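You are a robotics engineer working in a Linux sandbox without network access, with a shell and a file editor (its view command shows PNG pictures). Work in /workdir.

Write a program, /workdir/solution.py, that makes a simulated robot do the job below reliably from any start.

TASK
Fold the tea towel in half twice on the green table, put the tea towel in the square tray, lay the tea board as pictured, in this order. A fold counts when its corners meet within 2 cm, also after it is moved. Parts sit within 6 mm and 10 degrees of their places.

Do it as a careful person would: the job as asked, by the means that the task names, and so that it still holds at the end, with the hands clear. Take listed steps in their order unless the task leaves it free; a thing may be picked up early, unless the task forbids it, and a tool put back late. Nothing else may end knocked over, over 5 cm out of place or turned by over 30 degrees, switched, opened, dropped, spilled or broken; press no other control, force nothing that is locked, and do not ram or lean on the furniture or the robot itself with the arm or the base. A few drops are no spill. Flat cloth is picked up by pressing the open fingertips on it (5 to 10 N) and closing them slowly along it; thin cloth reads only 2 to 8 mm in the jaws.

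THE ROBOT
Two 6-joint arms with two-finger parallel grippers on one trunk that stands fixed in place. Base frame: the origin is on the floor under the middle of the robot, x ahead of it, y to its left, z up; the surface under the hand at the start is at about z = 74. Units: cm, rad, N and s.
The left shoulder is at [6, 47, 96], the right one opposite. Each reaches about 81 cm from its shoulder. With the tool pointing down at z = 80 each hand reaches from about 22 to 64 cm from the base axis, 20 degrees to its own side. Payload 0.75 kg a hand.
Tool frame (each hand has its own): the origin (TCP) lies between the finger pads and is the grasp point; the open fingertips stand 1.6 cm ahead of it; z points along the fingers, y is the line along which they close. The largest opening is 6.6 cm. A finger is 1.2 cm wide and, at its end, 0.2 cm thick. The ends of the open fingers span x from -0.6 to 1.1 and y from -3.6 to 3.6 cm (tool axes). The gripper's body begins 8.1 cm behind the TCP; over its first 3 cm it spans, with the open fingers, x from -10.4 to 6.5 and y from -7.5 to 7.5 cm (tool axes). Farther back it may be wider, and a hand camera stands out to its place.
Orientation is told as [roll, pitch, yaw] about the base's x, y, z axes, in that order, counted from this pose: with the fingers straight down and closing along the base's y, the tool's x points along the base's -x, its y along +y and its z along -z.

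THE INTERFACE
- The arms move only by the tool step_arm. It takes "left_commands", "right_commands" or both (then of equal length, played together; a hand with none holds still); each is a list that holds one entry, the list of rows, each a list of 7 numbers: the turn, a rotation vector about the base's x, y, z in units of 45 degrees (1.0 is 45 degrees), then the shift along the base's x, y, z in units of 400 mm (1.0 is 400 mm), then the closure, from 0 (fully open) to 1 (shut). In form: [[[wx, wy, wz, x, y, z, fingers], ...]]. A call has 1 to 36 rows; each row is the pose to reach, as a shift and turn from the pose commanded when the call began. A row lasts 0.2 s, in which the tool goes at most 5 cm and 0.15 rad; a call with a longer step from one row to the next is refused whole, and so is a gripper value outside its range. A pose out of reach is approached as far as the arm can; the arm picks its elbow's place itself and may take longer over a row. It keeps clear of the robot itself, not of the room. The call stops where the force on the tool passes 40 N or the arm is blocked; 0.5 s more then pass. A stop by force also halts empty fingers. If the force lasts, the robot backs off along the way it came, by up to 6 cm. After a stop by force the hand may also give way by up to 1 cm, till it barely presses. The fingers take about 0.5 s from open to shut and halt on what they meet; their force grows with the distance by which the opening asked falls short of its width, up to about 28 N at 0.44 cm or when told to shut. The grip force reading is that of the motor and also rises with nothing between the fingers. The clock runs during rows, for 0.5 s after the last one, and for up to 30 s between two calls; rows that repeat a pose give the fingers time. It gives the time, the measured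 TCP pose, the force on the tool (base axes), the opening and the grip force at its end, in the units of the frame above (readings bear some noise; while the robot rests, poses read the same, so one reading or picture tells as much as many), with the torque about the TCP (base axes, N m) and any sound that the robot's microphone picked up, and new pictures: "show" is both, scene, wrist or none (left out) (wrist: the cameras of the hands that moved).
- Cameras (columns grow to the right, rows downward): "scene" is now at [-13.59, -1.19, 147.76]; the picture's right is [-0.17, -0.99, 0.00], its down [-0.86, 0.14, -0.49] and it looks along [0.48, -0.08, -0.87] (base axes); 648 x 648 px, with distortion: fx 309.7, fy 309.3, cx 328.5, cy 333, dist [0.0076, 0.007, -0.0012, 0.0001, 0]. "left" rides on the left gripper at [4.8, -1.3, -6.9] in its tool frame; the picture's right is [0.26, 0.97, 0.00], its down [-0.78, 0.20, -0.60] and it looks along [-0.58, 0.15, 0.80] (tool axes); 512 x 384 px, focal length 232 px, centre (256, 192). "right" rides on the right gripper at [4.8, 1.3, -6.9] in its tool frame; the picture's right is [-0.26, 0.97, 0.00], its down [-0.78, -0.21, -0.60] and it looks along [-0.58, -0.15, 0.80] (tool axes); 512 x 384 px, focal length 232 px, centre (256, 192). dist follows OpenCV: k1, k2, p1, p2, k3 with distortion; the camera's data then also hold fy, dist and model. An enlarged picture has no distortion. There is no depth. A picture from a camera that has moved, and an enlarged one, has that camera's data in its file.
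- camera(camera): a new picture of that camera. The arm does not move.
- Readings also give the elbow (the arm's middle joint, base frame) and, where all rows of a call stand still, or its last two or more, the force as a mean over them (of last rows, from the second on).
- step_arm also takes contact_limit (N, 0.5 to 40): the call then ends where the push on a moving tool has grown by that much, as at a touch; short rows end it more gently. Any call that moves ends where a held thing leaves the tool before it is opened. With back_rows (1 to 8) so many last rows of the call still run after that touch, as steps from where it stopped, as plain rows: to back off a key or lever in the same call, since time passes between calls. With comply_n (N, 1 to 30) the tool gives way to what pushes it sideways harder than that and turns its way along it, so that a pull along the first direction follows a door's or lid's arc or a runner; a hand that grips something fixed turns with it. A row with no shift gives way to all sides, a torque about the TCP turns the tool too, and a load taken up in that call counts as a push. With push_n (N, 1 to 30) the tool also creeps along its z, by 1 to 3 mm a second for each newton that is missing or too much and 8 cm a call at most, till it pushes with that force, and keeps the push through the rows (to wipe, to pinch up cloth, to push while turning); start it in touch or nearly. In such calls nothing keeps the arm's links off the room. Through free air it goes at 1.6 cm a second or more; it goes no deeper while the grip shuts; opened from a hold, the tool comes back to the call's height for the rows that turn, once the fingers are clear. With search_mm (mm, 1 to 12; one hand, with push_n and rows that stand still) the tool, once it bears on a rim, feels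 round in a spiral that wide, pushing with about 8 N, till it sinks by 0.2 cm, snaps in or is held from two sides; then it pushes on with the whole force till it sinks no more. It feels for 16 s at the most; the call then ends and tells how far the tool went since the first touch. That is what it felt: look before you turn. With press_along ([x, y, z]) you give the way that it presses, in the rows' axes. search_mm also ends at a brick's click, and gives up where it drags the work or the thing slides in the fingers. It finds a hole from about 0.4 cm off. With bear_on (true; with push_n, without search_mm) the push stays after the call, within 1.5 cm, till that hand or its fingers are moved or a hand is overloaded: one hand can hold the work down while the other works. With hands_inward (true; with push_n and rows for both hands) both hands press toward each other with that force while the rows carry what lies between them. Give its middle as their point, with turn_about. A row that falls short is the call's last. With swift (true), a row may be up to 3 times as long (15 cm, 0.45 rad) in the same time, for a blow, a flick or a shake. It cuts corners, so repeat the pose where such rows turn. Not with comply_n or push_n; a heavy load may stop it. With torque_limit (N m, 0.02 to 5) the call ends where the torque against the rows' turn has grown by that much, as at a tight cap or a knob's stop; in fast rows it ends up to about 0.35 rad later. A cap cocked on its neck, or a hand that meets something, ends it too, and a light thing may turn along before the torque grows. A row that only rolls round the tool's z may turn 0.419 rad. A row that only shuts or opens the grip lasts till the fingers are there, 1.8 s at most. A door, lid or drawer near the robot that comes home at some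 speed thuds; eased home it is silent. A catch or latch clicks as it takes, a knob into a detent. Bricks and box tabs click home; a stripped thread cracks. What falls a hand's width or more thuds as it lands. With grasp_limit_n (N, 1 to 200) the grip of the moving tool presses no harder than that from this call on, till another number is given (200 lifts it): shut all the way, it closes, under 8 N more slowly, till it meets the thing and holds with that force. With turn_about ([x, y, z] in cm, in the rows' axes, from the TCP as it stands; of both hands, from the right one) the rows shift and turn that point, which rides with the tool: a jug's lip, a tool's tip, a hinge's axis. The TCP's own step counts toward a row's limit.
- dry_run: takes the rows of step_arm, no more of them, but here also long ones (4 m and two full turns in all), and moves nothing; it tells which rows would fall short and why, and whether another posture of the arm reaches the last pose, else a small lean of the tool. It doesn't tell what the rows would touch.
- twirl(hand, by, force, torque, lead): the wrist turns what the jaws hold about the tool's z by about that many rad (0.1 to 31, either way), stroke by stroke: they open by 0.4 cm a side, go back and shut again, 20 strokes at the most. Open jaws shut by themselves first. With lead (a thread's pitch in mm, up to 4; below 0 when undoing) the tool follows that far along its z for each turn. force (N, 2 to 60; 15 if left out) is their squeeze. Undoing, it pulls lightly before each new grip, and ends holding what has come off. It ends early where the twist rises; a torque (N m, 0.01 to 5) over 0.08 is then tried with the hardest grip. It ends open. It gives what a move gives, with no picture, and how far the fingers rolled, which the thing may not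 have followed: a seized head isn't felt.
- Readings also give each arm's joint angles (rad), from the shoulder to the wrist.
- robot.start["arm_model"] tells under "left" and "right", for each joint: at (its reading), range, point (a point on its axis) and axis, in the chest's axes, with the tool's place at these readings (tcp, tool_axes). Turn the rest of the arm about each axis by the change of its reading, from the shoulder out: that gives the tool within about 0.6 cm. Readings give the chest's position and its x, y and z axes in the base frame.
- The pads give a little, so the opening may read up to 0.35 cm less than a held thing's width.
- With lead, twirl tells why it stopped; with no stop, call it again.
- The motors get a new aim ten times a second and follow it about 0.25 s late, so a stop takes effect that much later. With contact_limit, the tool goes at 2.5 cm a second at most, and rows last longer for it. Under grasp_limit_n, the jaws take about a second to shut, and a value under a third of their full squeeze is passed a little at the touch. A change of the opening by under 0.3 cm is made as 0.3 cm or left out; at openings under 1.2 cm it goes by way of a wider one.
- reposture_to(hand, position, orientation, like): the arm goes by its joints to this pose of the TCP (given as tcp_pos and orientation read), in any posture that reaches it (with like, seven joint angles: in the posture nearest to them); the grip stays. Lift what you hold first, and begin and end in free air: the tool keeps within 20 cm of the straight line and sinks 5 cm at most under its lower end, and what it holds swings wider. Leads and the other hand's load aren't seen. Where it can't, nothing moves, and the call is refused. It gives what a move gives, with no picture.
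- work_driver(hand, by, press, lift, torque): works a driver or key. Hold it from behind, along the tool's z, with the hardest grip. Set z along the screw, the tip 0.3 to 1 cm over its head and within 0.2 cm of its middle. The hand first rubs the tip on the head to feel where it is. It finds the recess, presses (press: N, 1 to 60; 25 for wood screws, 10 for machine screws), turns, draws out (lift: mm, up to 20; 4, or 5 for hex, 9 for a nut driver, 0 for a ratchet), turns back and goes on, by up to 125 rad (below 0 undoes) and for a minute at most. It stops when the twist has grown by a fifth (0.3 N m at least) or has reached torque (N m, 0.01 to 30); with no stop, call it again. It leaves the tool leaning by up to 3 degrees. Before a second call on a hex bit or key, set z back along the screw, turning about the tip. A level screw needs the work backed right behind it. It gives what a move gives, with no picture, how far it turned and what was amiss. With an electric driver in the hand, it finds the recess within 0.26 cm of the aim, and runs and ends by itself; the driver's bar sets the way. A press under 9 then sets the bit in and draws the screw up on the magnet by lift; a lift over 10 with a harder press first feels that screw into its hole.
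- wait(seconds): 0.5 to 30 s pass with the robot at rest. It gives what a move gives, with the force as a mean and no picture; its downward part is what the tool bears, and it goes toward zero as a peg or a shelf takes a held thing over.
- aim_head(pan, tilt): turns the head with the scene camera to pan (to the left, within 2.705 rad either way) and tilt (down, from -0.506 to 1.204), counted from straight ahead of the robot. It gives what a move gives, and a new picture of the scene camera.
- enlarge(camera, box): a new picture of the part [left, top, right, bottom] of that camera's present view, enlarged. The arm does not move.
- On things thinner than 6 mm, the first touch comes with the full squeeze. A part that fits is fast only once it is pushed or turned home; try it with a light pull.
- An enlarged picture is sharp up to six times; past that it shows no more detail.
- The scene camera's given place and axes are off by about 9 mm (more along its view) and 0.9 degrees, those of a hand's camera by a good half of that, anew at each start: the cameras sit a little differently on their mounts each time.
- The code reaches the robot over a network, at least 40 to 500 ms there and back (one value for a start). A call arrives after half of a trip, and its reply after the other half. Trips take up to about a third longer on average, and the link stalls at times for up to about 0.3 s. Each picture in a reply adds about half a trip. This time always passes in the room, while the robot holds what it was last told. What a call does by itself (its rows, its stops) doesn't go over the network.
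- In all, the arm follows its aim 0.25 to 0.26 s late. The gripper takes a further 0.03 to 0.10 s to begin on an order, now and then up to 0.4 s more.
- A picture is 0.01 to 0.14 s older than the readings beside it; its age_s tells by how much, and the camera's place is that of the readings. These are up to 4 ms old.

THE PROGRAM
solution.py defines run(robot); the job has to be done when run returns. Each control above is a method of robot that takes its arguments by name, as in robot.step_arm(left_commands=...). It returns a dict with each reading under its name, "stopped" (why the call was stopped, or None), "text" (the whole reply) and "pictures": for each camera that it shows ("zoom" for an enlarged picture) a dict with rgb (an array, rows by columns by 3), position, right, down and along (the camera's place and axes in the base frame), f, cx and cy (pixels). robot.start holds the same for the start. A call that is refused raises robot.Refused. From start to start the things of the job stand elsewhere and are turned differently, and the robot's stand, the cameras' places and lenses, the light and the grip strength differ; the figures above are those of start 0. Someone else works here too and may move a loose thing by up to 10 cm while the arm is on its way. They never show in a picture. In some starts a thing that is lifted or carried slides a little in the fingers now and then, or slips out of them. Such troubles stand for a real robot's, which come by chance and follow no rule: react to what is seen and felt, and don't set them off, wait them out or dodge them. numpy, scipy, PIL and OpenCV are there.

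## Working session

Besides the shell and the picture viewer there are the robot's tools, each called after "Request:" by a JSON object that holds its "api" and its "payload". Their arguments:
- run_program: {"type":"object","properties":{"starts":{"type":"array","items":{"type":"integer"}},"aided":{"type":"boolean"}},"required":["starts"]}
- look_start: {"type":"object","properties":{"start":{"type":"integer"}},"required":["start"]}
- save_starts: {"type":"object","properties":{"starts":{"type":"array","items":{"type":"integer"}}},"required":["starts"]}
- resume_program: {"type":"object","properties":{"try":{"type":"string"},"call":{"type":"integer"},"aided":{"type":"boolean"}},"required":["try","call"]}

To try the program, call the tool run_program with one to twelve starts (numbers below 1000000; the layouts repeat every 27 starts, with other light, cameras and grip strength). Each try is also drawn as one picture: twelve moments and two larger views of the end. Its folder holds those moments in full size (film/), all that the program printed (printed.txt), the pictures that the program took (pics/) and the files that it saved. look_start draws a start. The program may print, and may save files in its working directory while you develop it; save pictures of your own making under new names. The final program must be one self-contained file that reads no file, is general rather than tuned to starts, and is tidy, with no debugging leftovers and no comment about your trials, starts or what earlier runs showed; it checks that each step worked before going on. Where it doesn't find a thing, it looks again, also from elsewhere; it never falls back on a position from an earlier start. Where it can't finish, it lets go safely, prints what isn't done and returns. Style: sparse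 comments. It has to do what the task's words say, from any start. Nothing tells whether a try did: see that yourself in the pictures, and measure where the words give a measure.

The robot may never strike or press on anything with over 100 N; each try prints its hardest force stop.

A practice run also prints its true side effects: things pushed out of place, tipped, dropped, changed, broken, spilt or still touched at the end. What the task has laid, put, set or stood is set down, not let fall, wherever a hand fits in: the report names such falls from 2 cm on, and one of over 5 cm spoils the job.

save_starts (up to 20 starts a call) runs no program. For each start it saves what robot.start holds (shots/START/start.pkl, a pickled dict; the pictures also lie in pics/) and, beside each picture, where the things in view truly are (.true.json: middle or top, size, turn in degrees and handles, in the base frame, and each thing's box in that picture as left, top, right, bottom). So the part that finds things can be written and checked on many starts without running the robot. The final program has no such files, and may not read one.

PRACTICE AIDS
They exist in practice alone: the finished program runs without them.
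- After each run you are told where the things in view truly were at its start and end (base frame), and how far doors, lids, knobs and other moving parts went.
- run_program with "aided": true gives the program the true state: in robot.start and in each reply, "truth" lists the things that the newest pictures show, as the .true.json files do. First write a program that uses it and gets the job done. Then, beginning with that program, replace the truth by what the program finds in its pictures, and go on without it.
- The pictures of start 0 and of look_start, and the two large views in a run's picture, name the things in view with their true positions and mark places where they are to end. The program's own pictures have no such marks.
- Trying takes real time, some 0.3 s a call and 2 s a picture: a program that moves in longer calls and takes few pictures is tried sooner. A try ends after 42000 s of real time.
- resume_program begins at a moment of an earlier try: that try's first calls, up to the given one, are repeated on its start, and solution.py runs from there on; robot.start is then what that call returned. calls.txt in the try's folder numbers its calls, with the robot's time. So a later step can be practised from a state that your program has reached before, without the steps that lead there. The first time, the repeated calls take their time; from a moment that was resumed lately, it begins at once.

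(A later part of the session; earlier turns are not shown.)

```bash
cd /workdir && cat src/h_folder.py | sed -n 1,500p
```

```text
# ---------------------------------------------------------------- handling the towel

PAD = np.array([0.5, 0.0, TIP])
SIDE = {"left": 1, "right": -1}
AHEAD = np.array([1.0, 0.0])
PRESSING = {"press_along": [0, 0, -1]}
PITCHES = np.radians([0, 12, 22, 30, 36, 42, 48, 54, -12, -22, -30])
DRIFT = 0.6
INSET = 3.6
RIDGE_INSET, FLAP, TRAY_FLAP, TRAY_RUN = 1.9, 2.8, 3.3, 1.4
OUTSIDE, DEPTH, TRAY_DEPTH = -1.5, 2.0, 2.2
FIRST_DEPTHS = {"left": 1.4, "right": DEPTH}
HIDDEN = {"left": 0.6, "right": 0.0}
SHRINK = 0.6
SCOOP_ROLL, SCOOP_JAWS = 1.45, 3.8
SCOOP_PITCHES = {0.75: 0.0, 0.7: 0.1, 0.65: 0.2, 0.85: 0.4, 0.6: 0.8, 0.55: 1.6, 0.5: 3.0}
# The steps of turning an end over, as (part of the way, height, pitch, roll), and changes to them with their costs.
TURN = np.array([[0.08, 2.8, 0.78, 1.6], [0.28, 6.5, 1.05, 2.2], [0.48, 9.9, 1.2, 3.1], [0.68, 9.2, 1.2, 3.7],
                 [0.87, 6.0, 1.0, 4.0], [0.96, 3.4, 0.85, 4.15], [1.0, 1.6, 0.78, 4.2]])
DODGES = sorted((1.5 * rise + 4 * abs(pitch) - 4 * roll, (0, rise, pitch, roll))
                for rise, pitch, roll in product((0, 0.8, 1.6), (0, -0.1, 0.1, -0.2, 0.2, -0.35), (0, -0.3)))
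FOUR_LAYERS = 0.325
TWIST = 1.9
PATIENCE = 2400


def touching(point, axes):
    return point - axes @ PAD, axes


def holding(hand, xy, height, yaw, lean=np.zeros(2)):
    """The pose with the fingertips at a point, leant along a vector and as much farther out as the reach needs."""
    point = at(xy, TABLE + height)
    leans = lean + np.arange(0, 1.3, 0.01)[:, None] * heading(bearing(hand, point))
    fingers = at(unit(leans) * np.sin(norm(leans))[:, None], -np.cos(norm(leans)))
    stretch = norm(point - (HAND_LENGTH + TIP) * fingers - SHOULDER[hand])
    lean = leans[np.argmin(np.maximum(stretch - 2 * norm(leans), 56.6))]
    return touching(point, tool(yaw, norm(lean), angle_of(lean)))


def clamping(xy, height, yaw, pitch, roll):
    """The pose with the shut fingertips at a point, pointing along the yaw and rolled about themselves."""
    axes = tool(yaw, pitch, yaw) @ rz(roll)
    return at(xy, TABLE + height) - TIP * axes[:, 2], axes


def hand_gap(step):
    left, right = (position + gripper_points(4.0)[0] @ axes.T for position, axes in step.values())
    return cdist(left, right).min()


def inward_lean(span):
    """How far two hands have to lean toward each other to pinch a span apart without touching."""
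    return np.clip(1.0 - 0.034 * span, 0.25, 0.75)


def blend(first, last, part):
    return first + part * (last - first)


def cheapest(ways):
    """Of ways that begin with their cost, the first that costs least."""
    return min(ways, key=lambda way: way[0])


def folded(middle, length):
    """The corners of the folded towel lying straight ahead: near left, near right, far right, far left."""
    return middle + SQUARE[[1, 2, 3, 0]] * [length, TOWEL / 2]


def lengthwise(corners):
    return unit(corners[2:].mean(0) - corners[:2].mean(0))


def mirrored(point, corners):
    """Where a point near the near end comes to lie when that end is laid on the far one."""
    near_left, near_right, far_right, far_left = corners
    near, far = unit(near_right - near_left), unit(far_right - far_left)
    return far_left + ((point - near_left) @ near) * far - ((point - near_left) @ left_of(near)) * left_of(far)


def turning(hand, grip, start, corners, steps):
    """The poses of a hand that turns the near end over like a page; it comes down farther out, its other side up."""
    end = mirrored(start, corners) + [-0.8, 0.1 + 0.5 * SIDE[hand]]
    spin = wrap(angle_of(mirrored(start + heading(grip.yaw), corners) - mirrored(start, corners)) - grip.yaw)
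    return [clamping(blend(start, end, part), height, grip.yaw + spin * part, pitch, -SIDE[hand] * roll)
            for part, height, pitch, roll in steps]


def headroom(swept):
    """How tall a thing may be at each place of the table while the hands go through some poses."""
    points = np.vstack([position + gripper_points(SCOOP_JAWS)[0] @ axes.T for position, axes in swept])
    lowest = np.full(MAP.shape, 99, np.float32)
    np.minimum.at(lowest, MAP.index(points), points[:, 2] - TABLE - 1.3)
    return cv2.erode(lowest, disc(2.4 / MAP.step))


@dataclass
class Grip:
    """A place to pinch the cloth. The fingers close across the yaw and lean along it."""
    xy: np.ndarray
    yaw: float
    pitch: float = 0.0
    tilt: float = 0.0
    floor: float = TABLE
    roll: float = 0.0

    def pose(self, height=0.0):
        axes = turn(self.tilt * at(heading(self.yaw), 0.0)) @ tool(self.yaw, self.pitch, self.yaw) @ rz(self.roll)
        return touching(at(self.xy, self.floor + height + 0.6 * abs(np.sin(self.pitch))), axes)

    @property
    def lean(self):
        return self.pitch * heading(self.yaw)

    def moved(self, shift):
        return replace(self, xy=self.xy + shift)

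    def inside(self, hand, depth):
        """The place of a finger in the arch that this grip has raised, some way inside the border."""
        return self.xy + (depth - RIDGE_INSET) * heading(self.yaw) - 0.2 * SIDE[hand] * left_of(heading(self.yaw))

    def scooping(self, hand, depth, width):
        """This grip rolled over its far finger, which then lies on the table in line with the arch."""
        rolled = replace(self, roll=-SIDE[hand] * SCOOP_ROLL)
        middle = at(self.inside(hand, depth), TABLE - 0.3) + rolled.pose()[1] @ (PAD - [0, SIDE[hand] * width / 2, TIP])
        return replace(rolled, xy=middle[:2], floor=middle[2])


@dataclass
class Page:
    """A hand's part in the second fold: its grips that gather, enter and clamp, and its steps that turn the end over."""
    gather: Grip
    entry: Grip
    end: Grip
    steps: np.ndarray

    def sweep(self, hand, corners):
        scoops = [grip.scooping(hand, depth, SCOOP_JAWS).pose() for grip, depth in ((self.entry, OUTSIDE), (self.entry, DEPTH), (self.end, DEPTH))]
        return [self.gather.pose(), *scoops, *turning(hand, self.end, self.end.xy, corners, self.steps)]


def poses(grips, height=0.0):
    return {hand: grip.pose(height) for hand, grip in grips.items()}


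def together(left, right, gap=2.8):
    """Join the costed grips of two hands into pairs that keep clear of each other, the best first."""
    pairs = sorted(((a + b, {"left": one, "right": two}) for a, one in left for b, two in right), key=lambda pair: pair[0])
    return (pair for pair in pairs if hand_gap(poses(pair[1])) > gap)


class Folder:
    """Spreads the towel, folds it twice and lays it in the tray."""

    def __init__(self, rig, scene, porter):
        self.rig, self.scene, self.porter = rig, scene, porter
        self.place = scene.folding_place()
        self.map_room(scene.loose)
        self.strip, self.square, swept = self.plan_places()
        elbow_room = np.array([self.place[0] - 7, max(self.place[1], -5), 0])
        bare = within(at(self.place, 0.0), FOLDING_SIZE, MAP.xy) | within(elbow_room, np.array([22, 30]), MAP.xy)
        self.headroom = np.where(bare, 0, headroom(swept))

    def plan_places(self):
        """Where the towel lies best when folded once and twice, and the poses that the hands go through there."""
        grid = Grid((self.edge + TOWEL / 2 + 0.5, self.place[1] - 8), (self.place[0] + 2, self.place[1] + 11), 1.25)
        costs = np.array([[min(self.plan_turning(folded(xy, TOWEL))[0] + self.crowding(at(xy, 0.0), (TOWEL - 1, TOWEL / 2 - 1)), 30)
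                           for xy in row] for row in grid.xy])
        costs += ndimage.gaussian_filter(costs, 1.0, mode="constant", cval=15)
        strip = grid.peak(-costs - 0.3 * norm(grid.xy - self.place + [2.3, 0]))
        squares = strip + TOWEL / 4 * AHEAD + Grid((-12, -6), (1, 7), 3).xy.reshape(-1, 2)
        square = min(squares, key=lambda xy: 0.3 * norm(xy - strip - TOWEL / 4 * AHEAD) + self.crowding(at(xy, 0.0), (TOWEL / 2,) * 2)
                     + sum(min(self.plan_taking(folded(xy + [1, miss], TOWEL / 2))[0], 15) for miss in (-1.5, 1.5)))
        pages, (_, grip, helper) = self.plan_turning(folded(strip, TOWEL))[1], self.plan_taking(folded(square, TOWEL / 2))
        if not (pages and helper):
            raise Trouble("there is no room to fold the towel")
        swept = [pose for hand in HANDS for pose in pages[hand].sweep(hand, folded(strip, TOWEL))]
        return strip, square, swept + [helper.pose(), *(grip.scooping("left", depth, SCOOP_JAWS).pose() for depth in (OUTSIDE, TRAY_DEPTH))]

    def prepare(self):
        """Look over the table, clear the folding place and see how the towel lies."""
        self.scene.survey()
        spread = self.scene.towel.sum() * MAP.step ** 2 > 0.7 * TOWEL ** 2
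        self.porter.clear(np.where(spread & grown(self.scene.towel, 2.5 / MAP.step), 0, self.headroom))
        self.map_room()
        if not self.scene.towel.any():
            raise Trouble("the towel is not in sight")
        outline = MAP.outline(self.scene.towel)
        return self.look(outline, floor=self.scene.floor(outline.mean(0)))

    def map_room(self, without=()):
        heights = self.scene.heights(without, towel=0)
        self.room = Room(heights)
        self.free = MAP.distance_to((heights > TABLE) | ~self.scene.ground)
        self.edge = self.scene.front_edge(self.place[1])

    def crowding(self, place, size):
        """What it costs to let the towel cover a rectangle that comes near other things or the table's edge."""
        return 8 * max(0, 1.5 - self.free[within(place, np.array(size), MAP.xy)].min()) ** 2

    def time_used(self):
        return self.rig.reading["time_s"] / PATIENCE

    def look(self, points, margin=3.0, floor=TABLE):
        view = self.rig.look("scene", at(points, floor), margin)
        middle = (np.min(points, 0) + np.max(points, 0)) / 2
        return Cloth(view, middle, floor, grown(self.scene.pixels_of_things(view), 3), self.scene.ground)

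    def effort(self, steps, opening=4.0, apart=2.4, twist=1.0):
        """What a series of poses of one or both hands costs; infinite if one is blocked or out of reach."""
        worst = max(strain(hand, *pose, twist) for step in steps for hand, pose in step.items())
        if worst > 1:
            return np.inf
        spare = min(self.room.spare(*pose, opening) for step in steps for pose in step.values())
        gap = min(hand_gap(step) for step in steps) if len(steps[0]) == 2 else np.inf
        if spare < 0.1 or gap < apart:
            return np.inf
        return 1.5 * worst ** 2 + 3 * max(0, 1 - spare) + 0.5 * max(0, 4 - gap)

    def grips_at(self, hand, xy, yaw, turns=(0.0,), pitches=PITCHES, tilt=0.0, floor=TABLE):
        """The ways to pinch at a point with their costs, the best first."""
        grips = [(Grip(xy, yaw + turned, pitch, tilt, floor), 1.5 * abs(turned) + abs(pitch)) for turned in turns for pitch in pitches]
        ways = [(cost + self.effort([{hand: grip.pose()}]), grip) for grip, cost in grips]
        return sorted((way for way in ways if way[0] < np.inf), key=lambda way: way[0])

    def follow(self, steps, **options):
        """Go through poses; tells whether that went undisturbed."""
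        return not self.rig.move({hand: [(*step[hand], None) for step in steps] for hand in steps[0]}, **options)

    def lift(self, steps):
        """Go through poses after a pinch. The first one takes the pressure off, so that the others are met."""
        return self.follow(steps[:1], speed=1.5) and self.follow(steps[1:], speed=2.5, spin=0.09)

    def tips(self, hand):
        position, axes = self.rig.pose(hand)
        return position + axes @ PAD

    def holds(self, hand):
        return self.rig.closure[hand] == 1 and 0.08 < self.rig.opening(hand) < 2.0

    def hover(self, grips, width):
        near = all(norm(self.rig.position(hand) - grip.pose()[0]) < 8 for hand, grip in grips.items())
        self.rig.move({hand: [(*grip.pose(height), width) for height in (15, 4)[near:]] for hand, grip in grips.items()})

    def press(self, grips, push):
        """Bring the fingertips down on the cloth; tells whether nothing was in the way."""
        aims = {hand: replace(grip, xy=grip.xy - DRIFT * heading(bearing(hand, grip.xy))) for hand, grip in grips.items()}
        if not all(self.follow([poses(aims, height)], rows=2) for height in (2, 0.7)):
            return False
        self.rig.move({hand: [(None, None, None)] for hand in grips}, rows=5, push_n=push, **PRESSING)
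        return all(self.tips(hand)[2] < grip.floor + 2.6 for hand, grip in grips.items())

    def press_true(self, grips, push):
        """Press on the cloth, again with a better aim if the fingertips came down beside their places."""
        rig, aims = self.rig, dict(grips)
        for left in (2, 1, 0):
            if not self.press(aims, push):
                return False
            misses = {hand: self.tips(hand)[:2] - grips[hand].xy for hand in aims}
            aims = {hand: replace(aim, xy=aim.xy - 0.8 * misses[hand]) for hand, aim in aims.items()
                    if np.hypot(misses[hand] @ left_of(heading(aim.yaw)), 0.5 * misses[hand] @ heading(aim.yaw)) > 0.22}
            if not aims or not left:
                return True
            self.follow([{hand: (rig.position(hand) + 3 * UP, rig.axes(hand)) for hand in aims}], rows=2)

    def gather(self, grips, narrow):
        """Press the open fingertips on the cloth and close them part way; gives the grips on the arch that this raises."""
        rig = self.rig
        self.hover(grips, JAW)
        if not self.press_true(grips, 6.0):
            return None
        before = {hand: self.tips(hand)[:2] for hand in grips}
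        rig.move({hand: [(None, None, narrow)] for hand in grips}, rows=5, push_n=6.0, grasp_limit_n=200, **PRESSING)
        return {hand: replace(grip, xy=grip.xy + self.tips(hand)[:2] - before[hand]) for hand, grip in grips.items()}

    def pinch(self, grips, width, least=0.08, attempts=3):
        """Press the open fingertips on the cloth and close them, till they hold at least some thickness."""
        rig = self.rig
        self.hover(grips, width)
        empty = grips
        for attempt in range(attempts):
            if not self.press(empty, 6.0 + attempt):
                return False
            for _ in range(3):
                if not rig.move({hand: [(None, None, 0.0)] for hand in empty}, rows=int(2 + 1.2 * width), push_n=6.0 + attempt, grasp_limit_n=200, **PRESSING):
                    break
            empty = {hand: grip for hand, grip in empty.items() if not self.holds(hand) or rig.opening(hand) < least}
            if not empty:
                break
            rig.move({hand: [(rig.position(hand) + 3 * UP, None, None), (None, None, width + 0.4 * (attempt + 1))]
                      for hand in empty}, rows=2)
        return not empty

    def release(self, hands, width=3.0, sweep=np.zeros(2)):
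        """Open the fingers, moving by sweep meanwhile, and take the hands away."""
        rig = self.rig
        dips = {hand: width / 2 * abs(rig.axes(hand)[2, 1]) for hand in hands}
        rig.move({hand: [(rig.position(hand) + at(sweep, dips[hand]), None, width)] for hand in hands}, rows=4)
        self.leave(hands)

    def unpinch(self, sweep):
        """Open the fingers while they press on the cloth and sweep on, which irons out what they held."""
        rig = self.rig
        ends = {hand: rig.position(hand) + at(sweep, 0.0) for hand in HANDS}
        low = [hand for hand in HANDS if self.tips(hand)[2] < TABLE + 2
               and self.room.spare(ends[hand] - (self.tips(hand)[2] - TABLE - 0.5) * UP, rig.axes(hand), 4.0) > 0.3]
        if len(low) < 2:
            rig.move({hand: [(None, None, 3.0)] for hand in HANDS if hand not in low}, rows=4)
        if low:
            rig.move({hand: [(None, None, None)] for hand in low}, rows=4, push_n=3.0, **PRESSING)
            rig.move({hand: [(ends[hand] + (rig.position(hand) - ends[hand]) * UP, None, 4.0)] for hand in low},
                     rows=6, push_n=3.0, **PRESSING)
        self.leave(HANDS)

    def leave(self, hands):
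        rig = self.rig
        rig.move({hand: [(rig.position(hand) + 3 * UP - 3 * rig.axes(hand)[:, 2], None, None)] for hand in hands}, rows=2)
        rig.park()

    def put_down(self):
        """Lay down whatever the hands still hold, on the folding place."""
        rig = self.rig
        hands = [hand for hand in HANDS if self.holds(hand)]
        if len(hands) == 1 and self.tips(hands[0])[2] > TABLE + 8:
            rig.park([other(hands[0])])
            return self.trail(hands[0])
        if hands:
            rig.move({hand: [(rig.position(hand) - max(self.tips(hand)[2] - TABLE - 2, 0) * UP, None, None)]
                      for hand in hands}, speed=2.5)
        return self.release(HANDS)

    # ------------------------------------------------------------ spreading

    def fetch(self, cloth):
        """Press on the crumpled towel and slide it to where both hands reach all round it."""
        goal = np.array([self.place[0] + 1, np.clip(0, self.place[1] - 5, self.place[1] + 5)])
        ways = [(cost + self.effort([{hand: replace(grip, xy=goal).pose()}]), hand, grip) for hand in HANDS
                for cost, grip in self.grips_at(hand, cloth.middle, bearing(hand, cloth.middle), (0.0, -0.3, 0.3))[:4]]
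        cost, hand, grip = min(ways, key=lambda way: way[0], default=(np.inf,) * 3)
        if cost == np.inf or norm(goal - cloth.middle) < 4:
            return False
        self.hover({hand: grip}, JAW)
        if self.press({hand: grip}, 3.0):
            self.rig.go(hand, at(goal - cloth.middle, 0.0) + self.rig.position(hand), speed=1.0, push_n=3.0, **PRESSING)
        self.leave([hand])
        return True

    def trail(self, hand):
        """Let the towel hang from one hand and draw it out across the folding place."""
        yaw = bearing(hand, self.place)
        strokes = []
        for nearer, direction in product((0, 4, 8), heading(np.arange(0.4, 6.3, np.pi / 4))):
            middle = self.place + [-nearer / 2, SIDE[hand] * nearer]
            stroke = [{hand: holding(hand, middle + along * direction, height, yaw)}
                      for along, height in ((-12, 38), (-12, 38), (-9, 29), (-1, 19), (7, 9), (11, 4), (11, 1.5))]
            strokes.append((self.effort(stroke) + 0.5 * nearer, stroke))
        if self.follow([{hand: holding(hand, blend(self.tips(hand)[:2], self.place, 0.5), 37, yaw)}], speed=3):
            self.follow(cheapest(strokes)[1], speed=2.2)
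        self.release([hand])

    def spread_by_one(self, cloth, attempt):
        """Draw the towel out by a corner, or by what looks most like one."""
        ways = []
        for index, bend, match in cloth.tips:
            xy = cloth.outline[index] + (4.5 if match > 0.9 else 2.5) * left_of(cloth.tangents[index])
            for hand in HANDS:
                for cost, grip in self.grips_at(hand, xy, bearing(hand, xy), (0.0, -0.6, 0.6))[:1]:
                    ways.append((0.1 * cost - match - 0.1 * bend - 0.3 * (match > 0.9), hand, grip))
        if not ways:
            raise Trouble("the towel is out of reach")
        _, hand, grip = sorted(ways, key=lambda way: way[0])[attempt % 3 % len(ways)]
        if self.pinch({hand: grip}, 3.6):
            above = holding(hand, blend(grip.xy, cloth.middle, 0.6), 18, grip.yaw, grip.lean)
            self.follow([{hand: grip.pose(4)}, {hand: above}], speed=2.5)
        self.put_down()

    def hanging(self, ahead, height, span, tilt=0.0):
        """Both hands holding the towel across the folding place, some way ahead of its middle."""
        return {hand: holding(hand, self.place + [ahead, side * span / 2], height, -side * np.pi / 2,
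                              [tilt, -side * inward_lean(span)]) for hand, side in SIDE.items()}

    def lifting(self, grips, middle):
        """From the pinches up to where the towel hangs free, across the folding place."""
        centre = (grips["left"].xy + grips["right"].xy) / 2
        chord = grips["left"].xy - grips["right"].xy
        span, spin = norm(chord) - 0.6, wrap(np.pi / 2 - angle_of(chord))
        steps = [poses(grips, 3)]
        for xy, height, part in ((blend(centre, middle, 0.3), 10, 0.05), (blend(centre, middle, 0.7), 18, 0.2),
                                 (blend(middle, self.place, 0.2), 24, 0.4), (blend(middle, self.place, 0.5), 28, 0.6),
                                 (blend(middle, self.place, 0.8), 30, 0.8), (self.place, 30, 1.0)):
            across = heading(angle_of(chord) + part * spin)
            steps.append({})
            for hand, side in SIDE.items():
                grip = grips[hand]
                yaw = grip.yaw + part * (spin + wrap(-side * np.pi / 2 - spin - grip.yaw))
                lean = blend(grip.lean, -side * inward_lean(span) * across, min(1, 2 * part))
                steps[-1][hand] = holding(hand, xy + side * span / 2 * across, height, yaw, lean)
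        return steps

    def raised(self, step):
        """A step with each hand lifted a little where it would touch something."""
        rises = np.arange(0, 3.6, 0.5)
        return {hand: (position + next((rise for rise in rises if self.room.spare(position + rise * UP, axes, 3.0) > 0.3), 0) * UP, axes)
                for hand, (position, axes) in step.items()}

    def laying(self, span, sense):
        """The cost and the poses of a stroke that lays the hanging towel down, as long as the hands reach.

        Coming down, the hands point onward and go back a little, so that the hem does not get under the towel.
        """
        drop = TOWEL - INSET - 1.7
        parts = np.array([0, 0, 0.04, 0.17, 0.35, 0.58, 0.78, 0.9, 1.03, 1.02, 0.96])
        heights = (drop + 5, drop + 5, drop + 2.8, drop, drop - 3.7, drop - 8.2, 10.5, 7.5, 4.2, 2.2, 0.9)
        tilts = sense * np.array([0, 0, 0, 0, 0, 0.15, 0.35, 0.55, 0.7, 0.65, 0.1])
        edge = self.edge - self.place[0]
        ends = sense * np.array([-17, 9.3])
        best = np.inf, None
        for shift, share in product((0, 1.5, 3, 4.5, 7, 10), (1.0, 0.5)):
            first, last = np.maximum(ends - shift, np.minimum(ends, edge + (0.5 if sense > 0 else 8.5)))
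            level = [self.hanging(ahead, height, span, tilt)
                     for ahead, height, tilt in zip(blend(first, last, parts), heights, share * tilts)]
            steps = list(map(self.raised, level))
            cost = self.effort(steps, 3.0) + 0.2 * shift + 0.6 * (np.ptp(ends) - abs(last - first)) + 3 * (1 - share)
            cost += 0.6 * sum(steps[-1][hand][0][2] - level[-1][hand][0][2] for hand in HANDS)
            best = (cost, steps) if cost < best[0] else best
            if best[0] < 0.2 * shift + 1.5:
                break
        return best

    def plan_spreading(self, cloth, crosswise=0.0):
        """The best way to lift the towel with both hands: the grips, the sense of the stroke, whether it is taut."""
        @cache
        def ways(hand, index, sector):
            xy = cloth.outline[index] + INSET * left_of(cloth.tangents[index])
            return self.grips_at(hand, xy, sector * 0.05, (0.0, -0.25, 0.25, -0.5, 0.5))[:16]

        strokes = {sense: self.laying(18.0, sense)[0] + 2.5 * (sense < 0) for sense in (1, -1)}
        best, plan = -np.inf, None
        for worth, first, second, taut in islice(cloth.pairs(crosswise), 120):
            if worth < best + 2:
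                break
            along = angle_of(cloth.outline[second] - cloth.outline[first])
            yaws = along + np.clip(wrap(angle_of(cloth.tangents[[first, second]]) - along), -0.5, 0.5) + [0, np.pi]
            for sense, hands in ((1, HANDS[::-1]), (-1, HANDS)):
                if sense * np.sin(along) < -0.35:
                    continue
                choices = {hand: ways(hand, index, round(yaw / 0.05)) for hand, index, yaw in zip(hands, (first, second), yaws)}
                for cost, grips in islice(together(**choices), 3):
                    cost += self.effort(self.lifting(grips, cloth.middle), 0.5) + strokes[sense] - min(strokes.values())
                    if worth - cost > best:
                        best, plan = worth - cost, (grips, sense, taut)
        return plan

    def span(self):
        return norm(self.tips("left") - self.tips("right"))

    def stretch(self):
        """Draw the hands apart till the cloth between them holds them back."""
        span = self.span()
        while span < 23 and all(map(self.holds, HANDS)):
            before = span
            stopped = not self.follow([self.hanging(0, 30, span + 2)], rows=3)
            span = self.span()
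            if stopped or span < before + 1.0:
                return span - 1.0
        return span

    def spread_by_two(self, cloth, grips, sense, taut):
        """Lift the towel with both hands and lay it down in one stroke that smooths it."""
        if self.pinch(grips, 3.4) and self.lift(self.lifting(grips, cloth.middle)):
            _, stroke = self.laying(self.span() if taut else self.stretch(), sense)
            if stroke and all(map(self.holds, HANDS)) and self.follow(stroke, speed=2.2):
                return self.unpinch(3.0 * sense * AHEAD)
        return self.put_down()

    def touches(self, hand, xy, floor=TABLE):
        """The ways to press a fingertip on a point with their costs, the best first."""
        return self.grips_at(hand, xy, bearing(hand, xy), (0.0, -0.4, 0.4, -0.8, 0.8), floor=floor)

    def slide(self, grips, shifts):
        """Press fingertips on the cloth and slide each through its shifts."""
        rig = self.rig
        self.hover(grips, 0.8)
        if self.press(grips, 3.0):
            ways = {hand: rig.position(hand) + at(np.atleast_2d(shifts[hand]), 0.0) for hand in grips}
            speed = np.clip(max(np.abs(shift).max() for shift in shifts.values()) / 10, 0.5, 1.2)
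            rig.move({hand: [(point, None, None) for point in way] for hand, way in ways.items()},
                     speed=speed, push_n=3.0, **PRESSING)
        self.leave(list(grips))

    def unhindered(self, grip, shift):
        """As much of a stroke as keeps the hand clear of other things."""
        return shift * next((part for part in (1, 0.85, 0.7) if self.room.spare(*grip.moved(part * shift).pose(), 0.8) > 0.3), 0.55)

    def smooth(self, cloth, tried):
        """Pull the ends of a side apart that lie too near to each other; tells whether there is such a side."""
        ends = cloth.ends.copy()
```

```bash
cd /workdir && cat src/h_folder.py | sed -n 500,980p; cat src/i_main.py
```

```text
        ends = cloth.ends.copy()
        ends[cloth.ears] = cloth.corners[cloth.ears]
        points = ends + (2.2 + 2 * np.isin(range(4), cloth.ears))[:, None] * unit(cloth.middle - ends)
        touches = [{hand: self.touches(hand, point)[:12] for hand in HANDS} for point in points]
        plans = []
        for first, second in permutations(range(4), 2):
            slack = TOWEL - min(norm(ends[first] - ends[second]), norm(cloth.corners[first] - cloth.corners[second]) + 0.2)
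            outward, side = unit(points[first] - points[second]), frozenset((first, second))
            if (first - second) % 2 == 0 or not 1.25 + 0.25 * bool(cloth.ears) < slack < tried.get(side, np.inf) - 0.3:
                continue
            for cost, grips in islice(together(touches[first]["left"], touches[second]["right"], 4.0), int(outward[1] > -0.5)):
                shifts = {hand: sense * (slack / 2 + 1.3) * outward for hand, sense in SIDE.items()}
                plans.append((0.3 * cost - slack, side, slack, grips, shifts))
            for hand in HANDS if slack > 1.5 else ():
                for cost, grip in touches[first][hand][:1]:
                    plans.append((6 + 0.3 * cost - 0.5 * (outward @ AHEAD), side, slack, {hand: grip}, {hand: min(slack + 1, 6) * outward}))
        for _, side, slack, grips, shifts in sorted(plans, key=lambda plan: plan[0]):
            if self.effort([{hand: replace(grip, xy=grip.xy + 0.6 * shifts[hand]).pose() for hand, grip in grips.items()}], 0.8) < np.inf:
                tried[side] = slack
                self.slide(grips, {hand: self.unhindered(grip, shifts[hand]) for hand, grip in grips.items()})
                return True
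        return False

    def rub(self, cloth, ear):
        """Roll out a corner that is turned over on top, while the other hand holds the towel down."""
        corner = cloth.corners[ear]
        outward, lack = unit(corner - cloth.middle), norm(cloth.outline - corner).min()
        shift = (2 * lack + 1) * outward
        plans = []
        for hand, turned in product(HANDS, (0.0, -0.3, 0.3)):
            start, pin = corner - (2 * lack - 0.3) * outward, corner - 25 * heading(angle_of(outward) + turned)
            ways = {hand: [(cost + self.effort([{hand: replace(grip, xy=start + 0.7 * shift).pose()}], 0.8), grip)
                           for cost, grip in self.touches(hand, start)[:25]], other(hand): self.touches(other(hand), pin)[:12]}
            plans += [(cost + 3 * abs(turned), hand, grips) for cost, grips in islice(together(**ways, gap=4.0), 1) if cost < np.inf]
        for _, hand, grips in sorted(plans, key=lambda plan: plan[0])[:1]:
            self.slide(grips, {hand: self.unhindered(grips[hand], shift), other(hand): np.zeros(2)})
        return bool(plans)

    def cure(self, cloth, tried):
        """Do something against the flaws of the open towel; tells whether anything was left to try."""
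        if "shift" not in tried and self.free[MAP.index(cloth.outline)].min() < 0.9 and self.shift(cloth.corners, self.place, 3.0):
            tried["shift"] = 0
            return True
        if self.smooth(cloth, tried):
            return True
        for ear in cloth.ears:
            if ear not in tried:
                tried[ear] = 0
                if self.rub(cloth, ear):
                    return True
        combs = tried.get("combs", 0)
        if combs == 3 or not self.comb(cloth):
            return False
        tried.clear()
        tried["combs"] = combs + 1
        return True

    def drag(self, points, shifts):
        """Slide the whole towel by a point for each hand; tells whether the hands reach that."""
        def reachable(hand, point, way):
            ways = [(cost + self.effort([{hand: replace(grip, xy=point + shift).pose()} for shift in way], 0.8), grip)
                    for cost, grip in self.touches(hand, point)[:25]]
            return [way for way in ways if way[0] < np.inf]

        for _, grips in islice(together(*map(reachable, HANDS, points, shifts)), 1):
            self.slide(grips, dict(zip(HANDS, shifts)))
            return True
        return False

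    def swivel(self, cloth, sense):
        """Give the towel a quarter turn on the spot."""
        for share in (0.72, 0.6, 0.5):
            arms = share * (cloth.corners[[3, 1] if sense > 0 else [0, 2]] - cloth.middle)
            angles = angle_of(arms)[:, None] + sense * np.linspace(0, np.pi / 2, 6)[1:]
            if self.drag(cloth.middle + arms, norm(arms)[:, None, None] * heading(angles) - arms[:, None]):
                return True
        return False

    def comb(self, cloth):
        """Slide a hem out over the table's edge and back: the edge turns out a corner that is tucked under."""
        if not cloth.ears or min(cloth.ears) > 1 and not self.swivel(cloth, 1 if 3 in cloth.ears else -1):
            return False
        if min(cloth.ears) > 1:
            cloth = self.prepare()
        near, far = cloth.corners[:2], cloth.corners[:1:-1]
        overhang = min(4.8 + 0.7 * cdist(near, cloth.outline).min(1).max(), 7.0)
        y = blend(near[:, 1].mean(), self.place[1], 0.5)
        hem = np.array([self.scene.front_edge(y) - overhang, y])
        straighten = rz(angle_of(near[0] - near[1]) - np.pi / 2)[:2, :2]
        holds = (blend(blend(near, near[::-1], 0.15), blend(far, far[::-1], 0.15), part) for part in (0.32, 0.4, 0.48, 0.6))
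        if any(self.drag(points, (hem + (points - near.mean(0)) @ straighten - points)[:, None]) for points in holds):
            self.draw_back(self.prepare())
        return True

    def draw_back(self, cloth):
        """Slide the towel that hangs over the table's edge back to the folding place."""
        far = cloth.outline[[np.argmax(cloth.outline @ [1, side]) for side in (1, -1)]]
        back = (self.place[0] + 13.2 - far[:, 0].mean()) * AHEAD
        return any(self.drag(far + inset * unit(cloth.middle - far), [[back]] * 2) for inset in (5, 7, 9))

    def lies_flat(self, cloth, leniency):
        if cloth.area < 0.9 * TOWEL ** 2 or cloth.ears and leniency < 2:
            return False
        _, stray, lack = cloth.flaws(TOWEL, TOWEL)
        slack = TOWEL - sum(norm(points - np.roll(points, 1, 0)) for points in (cloth.ends, cloth.corners)) / 2
        return slack.max() < 1.3 * leniency and stray < 1.2 * leniency and lack < 1.3 * leniency

    def retrieve(self, cloth):
        """Take the towel back out of the tray."""
        ways = [way for part in (0.0, 0.25, 0.5) for point in blend(cloth.middle, cloth.corners, part)
                for way in self.grips_at("left", point, bearing("left", point), (0.0, -0.3, 0.3, -0.6, 0.6), floor=TRAY_FLOOR)[:1]]
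        if not ways:
            raise Trouble("the towel is out of reach")
        grip = cheapest(ways)[1]
        if self.pinch({"left": grip}, 3.6):
            self.lift([{"left": grip.pose(3)}, *({"left": holding("left", blend(grip.xy, self.place, part), height, grip.yaw, grip.lean)}
                                                 for part, height in ((0.0, 18), (0.15, 35)))])
        self.put_down()

    def spread(self):
        cloth = self.prepare()
        for _ in range(3):
            if within(self.scene.tray, TRAY_SIZE, cloth.middle):
                self.retrieve(cloth)
                cloth = self.prepare()
        if cloth.area < 0.6 * TOWEL ** 2 and self.fetch(cloth):
            cloth = self.prepare()
        for attempt in range(20):
            if self.time_used() > 1:
                break
            tried = {}
            for _ in range(12):
                if self.lies_flat(cloth, 1 + 0.06 * attempt) or not cloth.is_open or not self.cure(cloth, tried):
                    break
                cloth = self.prepare()
            if self.lies_flat(cloth, 1.35 + 0.06 * attempt):
                return cloth
            plan = self.plan_spreading(cloth, 8.0 * np.clip(attempt - 1, 0, 2))
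            if plan:
                self.spread_by_two(cloth, *plan)
            else:
                self.spread_by_one(cloth, attempt)
            cloth = self.prepare()
        raise Trouble("the towel could not be folded neatly in good time")

    def iron(self, cloth, diagonal, least, beyond):
        """Stretch a diagonal of the flat towel if it is slack by some amount; gives the towel as it then lies."""
        slack = TOWEL * np.sqrt(2) - norm(np.subtract(*cloth.ends[diagonal]))
        for part, inset in product((0.0, 0.2, 0.35), (3, 5, 7)) if slack > least else ():
            pair = np.vstack([cloth.ends[:2], blend(cloth.ends[2:], cloth.ends[1::-1], part)])[diagonal]
            outward = unit(pair - pair[::-1])
            if self.drag(pair - inset * outward, (slack / 2 + beyond) * outward[:, None]):
                return self.prepare()
        return cloth

    # ------------------------------------------------------------ folding

    def halving(self, grips, span, strip, far, bow, tilt):
        """Lift the towel by its middle line, turn that till one hand is ahead and lay both halves down to its left."""
        near, left = other(far), left_of(heading(strip[2]))
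        centre, chord = (grips[near].xy + grips[far].xy) / 2, grips[far].xy - grips[near].xy

        def step(xy, height, part, back=0.0):
            yaw = blend(angle_of(chord), strip[2], part)
            return {hand: holding(hand, xy + SIDE[hand] * SIDE[far] * span / 2 * heading(yaw), height, yaw,
                                  blend(grips[hand].lean, bow * (hand == near) * heading(yaw), part) + back * left)
                    for hand in HANDS}

        lift = [step(centre, height, 0) for height in (3, 10, 16.5)]
        lift += [step(blend(centre, strip[:2] + 14.5 * left, part), 16.5, part) for part in (*np.linspace(0.1, 1, 10), 1, 1)]
        stroke = ((13, 14.5, 0), (3.5, 10.2, 0.2), (-1, 6.4, 0.6), (-5, 3, 1), (-6.1, 1.0, 1))
        return lift, [step(strip[:2] + y * left, height, 1, share * tilt) for y, height, share in stroke]

    def plan_halving(self, cloth, far):
        """The cost, the grips and the way of the first fold; the strip comes to lie at its place if there is room."""
        middles, across = cloth.middle_line()
        ways = {hand: self.grips_at(hand, middle + 1.9 * SIDE[hand] * across + (0.25 - 0.15 * SIDE[far]) * left_of(across),
                                    angle_of(-SIDE[far] * across), (0.0, -0.15, 0.15)) for hand, middle in zip(HANDS, middles)}
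        strips = []
        for shift, slant in product(Grid((-1.5, -7.5), (6.5, 5), 1.5).xy.reshape(-1, 2), (0.0, -0.25, -0.5)):
            strip, off = np.append(self.strip + shift, slant), norm(shift) - 10 * slant
            swept = np.append(on_board(strip, np.array([0, 3.0])), slant)
            strips.append((self.crowding(swept, (TOWEL, 20)) + min(off, 2 + 0.15 * off), strip))
        best = np.inf, None, None
        for cost, grips in islice(together(**ways), 1):
            for extra, strip in sorted(strips, key=lambda way: way[0]):
                for bow, tilt in product((0.4, 0.15, 0.0), (0.6, 0.2)) if cost + extra < best[0] else ():
                    lift, lay = self.halving(grips, TOWEL - 3.5, strip, far, bow, tilt)
                    upright = sum(0.6 - min(axes[:2, 2] @ left_of(heading(strip[2])), 0.6) for _, axes in lay[-1].values())
                    effort = self.effort(lift + lay, 3.0, 2.0) + 0.4 - bow + 1.5 * upright
                    best = cheapest([best, (cost + extra + effort, grips, (strip, far, bow, tilt))])
        return best

    def fold_once(self, cloth):
        """Fold the flat towel in half, or only slide it nearer if the hands cannot do that where it lies."""
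        cost, grips, way = self.plan_halving(cloth, "right")
        if cost > 16:
            cost, grips, way = cheapest([(cost, grips, way), self.plan_halving(cloth, "left")])
        if cost == np.inf:
            return self.shift(cloth.corners, np.array([max(self.edge + TOWEL / 2 + 2, self.place[0] - 4), self.place[1]]))
        if self.pinch(grips, 3.6):
            lift, lay = self.halving(grips, self.span() + 0.6, *way)
            if self.lift(lift) and self.follow(lay, speed=1.8):
                return self.release(HANDS, 3.0, -1.3 * left_of(heading(way[0][2])))
        return self.put_down()

    def scoop(self, hand, grip, depths, aside=np.zeros(2)):
        """The cost and the lean of a grip in which a finger lies under the border at some depths; it may enter aside."""
        best = np.inf, grip
        for pitch, cost in SCOOP_PITCHES.items():
            if cost < best[0]:
                leant = replace(grip, pitch=pitch)
                steps = [{hand: leant.moved((depth < 0) * aside).scooping(hand, depth, SCOOP_JAWS).pose()} for depth in depths]
                best = cheapest([best, (cost + self.effort(steps, SCOOP_JAWS, twist=TWIST), leant)])
        return best

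    def enter(self, arches, depths):
        """Slide a finger along the table into the mouth of each arch; tells whether nothing was in the way."""
        rig = self.rig
        outside = {hand: arch.scooping(hand, OUTSIDE, SCOOP_JAWS) for hand, arch in arches.items()}
        inside = {hand: arch.scooping(hand, depths[hand], SCOOP_JAWS) for hand, arch in arches.items()}
        self.hover(outside, SCOOP_JAWS)
        if not self.press_true(outside, 3.0):
            return False
        rig.move({hand: [(at(grip.pose()[0], rig.position(hand)[2]), None, None)] for hand, grip in inside.items()},
                 rows=7, push_n=2.0, **PRESSING)
        return self.follow([poses(inside, 0.3)], rows=2)

    def clamp(self, arches, depth, least, most=0.7):
        """Close the upper fingers on the lower ones; gives where they hold, if what they hold has the right thickness."""
        rig = self.rig
        rig.move({hand: [(*arch.scooping(hand, depth, 0.0).pose(0.4), 0.0)] for hand, arch in arches.items()}, rows=8, grasp_limit_n=200)
        if all(least < rig.opening(hand) < most for hand in arches):
            return {hand: (rig.position(hand) + TIP * rig.axes(hand)[:, 2])[:2] for hand in arches}
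        return None

    def hold_border(self, entry, least):
        """Clamp the open border, deeper if a layer is missed and less deep if the hem has rolled; gives the depth."""
        depth = FIRST_DEPTHS["left"]
        for most in (0.32, 0.32, 0.42):
            if self.clamp({"left": entry}, depth, least, most):
                return depth
            before, depth = depth, depth + (0.5 if self.rig.opening("left") <= least else -0.5)
            self.rig.move({"left": [(*entry.scooping("left", way, SCOOP_JAWS).pose(0.3), SCOOP_JAWS) for way in (before, depth)]}, rows=4)
        return None

    def withdraw(self, hands, width, lowest):
        """Raise the upper fingers, let the lower ones sink toward a height, and draw both back out of the cloth."""
        rig, ways = self.rig, {}
        for hand in hands:
            position, axes = rig.pose(hand)
            sink = np.clip(position[2] + TIP * axes[2, 2] - lowest, 0, 0.8)
< truncated lines 253-256 >
...=3)
        self.leave(hands)

    def fit_turn(self, hand, grip, corners):
        """The cost and the steps of turning the end over, each changed as little as reach and room allow."""
        costs, steps = np.full(len(TURN), np.inf), TURN.copy()
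        for extra, dodge in DODGES:
            poor = np.flatnonzero(costs > extra + 0.3)
            for k, pose in zip(poor, turning(hand, grip, grip.xy, corners, TURN[poor] + dodge) if len(poor) else ()):
                cost = extra + self.effort([{hand: pose}], 1.0, twist=TWIST)
                if cost < costs[k]:
                    costs[k], steps[k] = cost, TURN[k] + dodge
        return costs.max(), steps

    def pages(self, hand, corners):
        """A hand's ways to do its part in the second fold, with their costs."""
        side = SIDE[hand]
        near, far = corners[[0, 3] if hand == "left" else [1, 2]]
        inward = side * left_of(unit(near - far))
        middle, end = (xy + RIDGE_INSET * inward for xy in ((near + far) / 2, near + FLAP * unit(far - near) + HIDDEN[hand] * inward))
        ending = np.inf, None, None
        for skew in (0.04, 0.2, 0.35, 0.5):
            cost, grip = self.scoop(hand, Grip(end, angle_of(inward) - side * skew), [DEPTH + 0.2])
            if cost + 5 * skew < ending[0]:
                turn_cost, steps = self.fit_turn(hand, grip, corners)
                ending = cheapest([ending, (cost + 5 * skew + turn_cost, grip, steps)])
        ways = []
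        for skew in (0.0, 0.15, 0.3) if ending[0] < np.inf else ():
            cost, entry = self.scoop(hand, Grip(middle, angle_of(inward) + side * skew), [OUTSIDE, DEPTH + 0.2])
            for gather in (replace(entry, pitch=pitch) for pitch in (0.5, 0.57, 0.65, 0.73, 0.81, 0.9)):
                ways.append((ending[0] + cost + 6 * skew + 2 * abs(gather.pitch - 0.7) + self.effort([{hand: gather.pose()}], JAW, twist=TWIST),
                             Page(gather, entry, *ending[1:])))
        return [way for way in ways if way[0] < np.inf]

    def plan_turning(self, corners):
        """The cost of the second fold and each hand's part in it."""
        pairs = ((a + b, {"left": one, "right": two}) for (a, one), (b, two) in product(*(self.pages(hand, corners) for hand in HANDS)))
        for cost, pages in sorted(pairs, key=lambda pair: pair[0]):
            if hand_gap(poses({hand: page.gather for hand, page in pages.items()})) > 1.5:
                left, right = (page.sweep(hand, corners) for hand, page in pages.items())
                if all(hand_gap(dict(zip(HANDS, pair))) > 1.0 for pair in (*zip(left, right), (left[2], right[3]))):
                    return cost, pages
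        return np.inf, None

    def shift(self, corners, middle, least=0.9):
        """Slide the towel, kept taut, till it lies straight with its middle at a place; tells whether it was moved."""
        centre, along = corners.mean(0), corners[2:].mean(0) - corners[:2].mean(0)
        if norm(middle - centre) + abs(along[1]) / 2 < least:
            return False

        def shifts(points, stretch):
            ends = points + stretch * unit(points)
            return np.stack([part * (middle - centre) + ends @ rz(part * angle_of(along))[:2, :2] - points for part in (0.15, 0.55, 1)], 1)

        long, size = norm(along) > 0.75 * TOWEL, norm(np.array([along, corners[0] - corners[1]])) / 2
        holds = product((size[0] - 3, 8.5), (np.pi, 2.85, 0, 2.35, 1.55)) if long else product((4, 5.3), (2.35, 1.55, np.pi))
        for share, (arm, angle) in product((1, 0), holds):
            chord = heading(angle_of(along) + angle)
            points = np.outer([arm, -arm], chord)
            lead = share * (size[1] - 5) * unit(shifts(points, 0)[:, -1])
            points += lead - long * np.outer(lead @ chord, chord)
            if np.all(np.abs(points @ rz(angle_of(along))[:2, :2]) < size - 1.2) and self.drag(centre + points, shifts(points, 0.8 * long)):
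                return True
        return False

    def take_end(self, pages, corners, least):
        """Get a finger under both layers on each side and clamp the near end; gives where the hands hold, and its corners.

        One hand holds the towel while the finger of the other runs along under its border.
        """
        arches = self.gather({hand: page.gather for hand, page in pages.items()}, 4.9)
        if not (arches and self.follow([poses(arches, 3.5)], rows=3)):
            return None
        entries = {hand: replace(page.entry, xy=arches[hand].xy) for hand, page in pages.items()}
        depths = dict(FIRST_DEPTHS, left=self.enter(entries, FIRST_DEPTHS) and self.hold_border(entries["left"], least))
        if not depths["left"]:
            return None
        starts, ahead = {}, lengthwise(corners)
        for hand, side, thickness in (("right", [1, 2], 0.16), ("left", [0, 3], least)):
            cloth, outward = self.look(corners), SIDE[hand] * left_of(ahead)
            drift = (cloth.beyond(blend(*corners[side], 0.19), outward, 0.0) * outward
                     - cloth.beyond(corners[:2].mean(0), -ahead, -SHRINK) * ahead)
            end = pages[hand].end.moved(drift - SHRINK * ahead)
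            self.rig.go(hand, *entries[hand].scooping(hand, depths[hand], SCOOP_JAWS).pose(0.3), SCOOP_JAWS, rows=4)
            self.rig.go(hand, *end.scooping(hand, DEPTH, SCOOP_JAWS).pose(0.3), speed=0.8, spin=0.06)
            held = self.clamp({hand: end}, DEPTH, thickness)
            if not held:
                return None
            starts.update(held)
        return starts, corners + np.outer([1, 1, 0, 0], drift)

    def fold_again(self, cloth, attempt):
        """Lay the near end on the far one, or only slide the towel to its place if that makes it much easier."""
        corners = np.array([*cloth.end(-1), *cloth.end(1)[::-1]])
        cost, pages = self.plan_turning(corners)
        if cost > self.plan_turning(folded(self.strip, TOWEL))[0] + 3 * attempt and self.shift(corners, self.strip) or not pages:
            return None
        taken = self.take_end(pages, corners, 0.205 if attempt < 3 else 0.185)
        if taken:
            starts, corners = taken
            cloth, ahead = self.look(corners), lengthwise(corners)
            near, far = cloth.beyond(corners[:2].mean(0), -ahead), cloth.beyond(corners[2:].mean(0), ahead)
            aside = np.median([0.0, *(side * cloth.beyond(blend(*corners[border], 0.15), side * left_of(ahead)) - 0.2
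                                      for side, border in ((1, [3, 0]), (-1, [2, 1])))])
            if abs(near) < 1.8 and abs(far) < 2.2 and abs(aside) < 1.2:
                corners += np.outer([-near, -near, far, far], ahead) + np.outer([0, 0, aside, aside], left_of(ahead))
                ways = (turning(hand, page.end, starts[hand], corners, page.steps) for hand, page in pages.items())
                *steps, last = (dict(zip(HANDS, pair)) for pair in zip(*ways))
                if not (self.follow(steps, speed=1.8, spin=0.11) and self.follow([last], rows=4)):
                    return self.put_down()
        return self.withdraw(HANDS, 2.4, TABLE + 1.5)

    # ------------------------------------------------------------ into the tray

    def carrying(self, grip, start, middle, spin, aside, stroke):
        """Lift the folded towel with its corners uppermost, turn it and draw it out in the tray."""
        def step(xy, height, yaw):
            pitches = np.arange(min(0.5 + 0.05 * height, 0.75), min(0.5 + 0.1 * height, 1.35), 0.05)
            ways = [clamping(xy, height, yaw, pitch, np.interp(height, [3, 10], [0, 0.5]) - SCOOP_ROLL) for pitch in pitches]
            return {"left": min(ways, key=lambda pose: max(strain("left", *pose, TWIST), 0.5))}

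        trailing = heading(angle_of(middle - start) + spin + aside)
        end = self.scene.tray[:2] - rz(spin)[:2, :2] @ (middle - start) + rz(grip.yaw + spin)[:2, :2] @ [1.5, -0.8]
        lift = [step(blend(start, middle, part), height, grip.yaw) for part, height in ((0.1, 3), (0.7, 10), (1.0, 21))]
        way = (stroke, stroke, stroke, 0.68 * stroke, 0.45 * stroke, 0.21 * stroke, 1.4, 0)
        heights = (21, 21, 16, 12, 8.8, 5.3, 3.0, 1.5)
        return lift, [step(end + back * trailing, height, grip.yaw + spin) for back, height in zip(way, heights)]

    def plan_taking(self, corners):
        """The cost of taking the folded towel next to its corners, the left hand's grip and that of the right, which helps."""
        across = unit(corners[2] - corners[3])
        xy, aside = corners[3] + RIDGE_INSET * across - TRAY_FLAP * left_of(across), -TRAY_RUN * left_of(across)
        scoops = ((5 * skew, self.scoop("left", Grip(xy, angle_of(across) + skew), [OUTSIDE, TRAY_DEPTH], aside)) for skew in (0.0, 0.15, 0.3))
        cost, grip = cheapest((extra + cost, grip) for extra, (cost, grip) in scoops)
        helpers = self.grips_at("right", xy + aside + 2.4 * heading(grip.yaw), angle_of(-across), (0.0, -0.15, 0.15), PITCHES[4:8])
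        return (cost + helpers[0][0], grip, helpers[0][1]) if helpers and cost < np.inf else (np.inf, None, None)

    def plan_carrying(self, grip, corners):
        """The cost and the way of laying the folded towel in the tray."""
        across = unit(corners[2] - corners[3])
        middle = corners[3] + TOWEL / 4 * across - 6.7 * left_of(across)
        plans = []
        for spin, aside, stroke in product(np.arange(-0.3, 1.55, 0.12), (0.0, -0.3, 0.3), (18, 15, 12)):
            way = middle, spin, aside, stroke
            lift, lay = self.carrying(grip, grip.inside("left", TRAY_DEPTH), *way)
            fit = 1.5 * np.sin(2 * (angle_of(across) + spin - 0.15 - self.scene.tray[2])) ** 4 + 2 * abs(aside) + 0.2 * (18 - stroke) + 0.3 * abs(spin)
            plans.append((fit + self.effort(lift + lay, 1.4, twist=TWIST), way))
        return cheapest(plans)

    def to_tray(self, cloth, attempt):
        """While the right hand holds an arch up, the left one takes all four layers; it lays them in the tray."""
        left, right = cloth.end(1)
        corners = np.array([*cloth.corners[:2], right, left])
        cost, grip, helper = self.plan_taking(corners)
        if cost > self.plan_taking(folded(self.square, TOWEL / 2))[0] + 2 * attempt and self.shift(corners, self.square) or not helper:
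            return None
        cost, way = self.plan_carrying(grip, corners)
        if cost == np.inf:
            return self.porter.clear(np.where(grown(within(self.scene.tray, TRAY_SIZE, MAP.xy), 12 / MAP.step), 2, self.headroom))
        arch = self.gather({"right": helper}, 4.6)
        if not arch:
            return self.leave(["right"])
        ahead = left_of(unit(right - left))
        entry = grip.moved(((arch["right"].xy - helper.xy) @ ahead - TRAY_RUN) * ahead)
        inside = (self.enter({"left": entry}, {"left": TRAY_DEPTH - 0.4})
                  and self.follow([{"left": grip.scooping("left", TRAY_DEPTH, SCOOP_JAWS).pose(0.3)}], rows=4))
        self.follow([poses(arch, 4)], rows=3)
        start = inside and self.clamp({"left": grip}, TRAY_DEPTH, FOUR_LAYERS)
        if start:
            self.rig.park(["right"])
            lift, lay = self.carrying(grip, start["left"], *way)
        if not (start and self.follow(lift[:1], speed=1.5) and self.rig.opening("left") > FOUR_LAYERS):
            return self.withdraw(["left"], SCOOP_JAWS, TRAY_FLOOR + 0.5)
        if not (self.follow(lift[1:] + lay[:2], speed=2.2, spin=0.09) and self.follow(lay[2:], speed=1.8)):
            return self.put_down()
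        position, axes = self.rig.pose("left")
        self.withdraw(["left"], SCOOP_JAWS, TRAY_FLOOR + 0.5)
        return self.flatten((position + TIP * axes[:, 2])[:2], unit(axes[:2, 2]))

    def flatten(self, crest, inward):
        """Press out the arch that the finger has left in the border, toward the corners."""
        points = crest + 0.8 * left_of(inward) + np.outer([-0.5, 1.0], inward)
        for _, grip in [way for point in points for way in self.touches("left", point, TRAY_FLOOR)][:1]:
            self.slide({"left": grip}, {"left": left_of(inward)})

    # ------------------------------------------------------------ all in turn

    def stage(self, cloth, leniency):
        """How far the towel is: 1 folded once, 2 folded twice, 3 in the tray; 0 if it is not folded neatly."""
        try:
            sides, stray, lack = cloth.flaws(TOWEL / 2, TOWEL / 2)
        except Trouble:
            return 0
        stowed = within(self.scene.tray, TRAY_SIZE - 13, cloth.middle)
        if stray > (1.3 + 0.55 * stowed) * leniency or lack > 1.9 * leniency or cloth.evenness() < 0.55 / leniency:
            return 0
        if np.abs(sides - [0, TOWEL / 2, 0, TOWEL / 2]).max() < 1.6:
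            return 1
        if sides.max() < (1.45 + 0.25 * stowed) * leniency and np.abs(sides).sum() < 4.2 * leniency:
            return 2 + stowed
        return 0

    def fold_and_stow(self):
        """Do one step after the other, look after each, and begin anew where the folds are not neat."""
        while True:
            cloth = self.iron(self.spread(), [0, 2], 0.9, 0.4)
            self.fold_once(self.iron(cloth, [3, 1], -1.0, 1.0))
            attempts = {1: 0, 2: 0}
            while max(attempts.values()) < 6:
                cloth = self.prepare()
                stage = self.stage(cloth, 1 + 0.4 * self.time_used() ** 3)
                if stage == 3:
                    return
                if not stage:
                    break
                attempts[stage] += 1
                (self.fold_again if stage == 1 else self.to_tray)(cloth, attempts[stage])


# ---------------------------------------------------------------- the job

HEAD_AIMS = ((-0.08, 0.87), (-0.2, 0.92), (0.03, 0.8))


def look_round(rig):
    """Calibrate on the tea board and map the table; where that fails, again with the head turned otherwise."""
    for pan, tilt in HEAD_AIMS:
        rig.park()
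        rig.aim_head(pan, tilt)
        try:
            panorama = rig.raw_panorama()
            return Scene(rig, calibrate(rig, panorama), rig.calibrated("scene", panorama))
        except Trouble as trouble:
            failure = trouble
    raise failure


def give_up(rig):
    """Lower whatever a hand still grips till it touches, and let go."""
    for hand in HANDS:
        if rig.closure[hand] == 1:
            rig.go(hand, at(rig.position(hand), TABLE + 2.5), contact_limit=15)
            rig.go(hand, opening=min(JAW, rig.opening(hand) + 2), rows=3)


def run(robot):
    rig = Rig(robot)
    undone = ["fold the towel twice and put it in the tray", "lay the tea board"]
    try:
        scene = look_round(rig)
        porter = Porter(rig, scene)
        for step in (Folder(rig, scene, porter).fold_and_stow, porter.lay_board):
            step()
            undone.pop(0)
    except (Trouble, robot.Refused) as trouble:
        print(f"Not done: {'; '.join(undone)} ({trouble}).")
        give_up(rig)
    rig.park()
```

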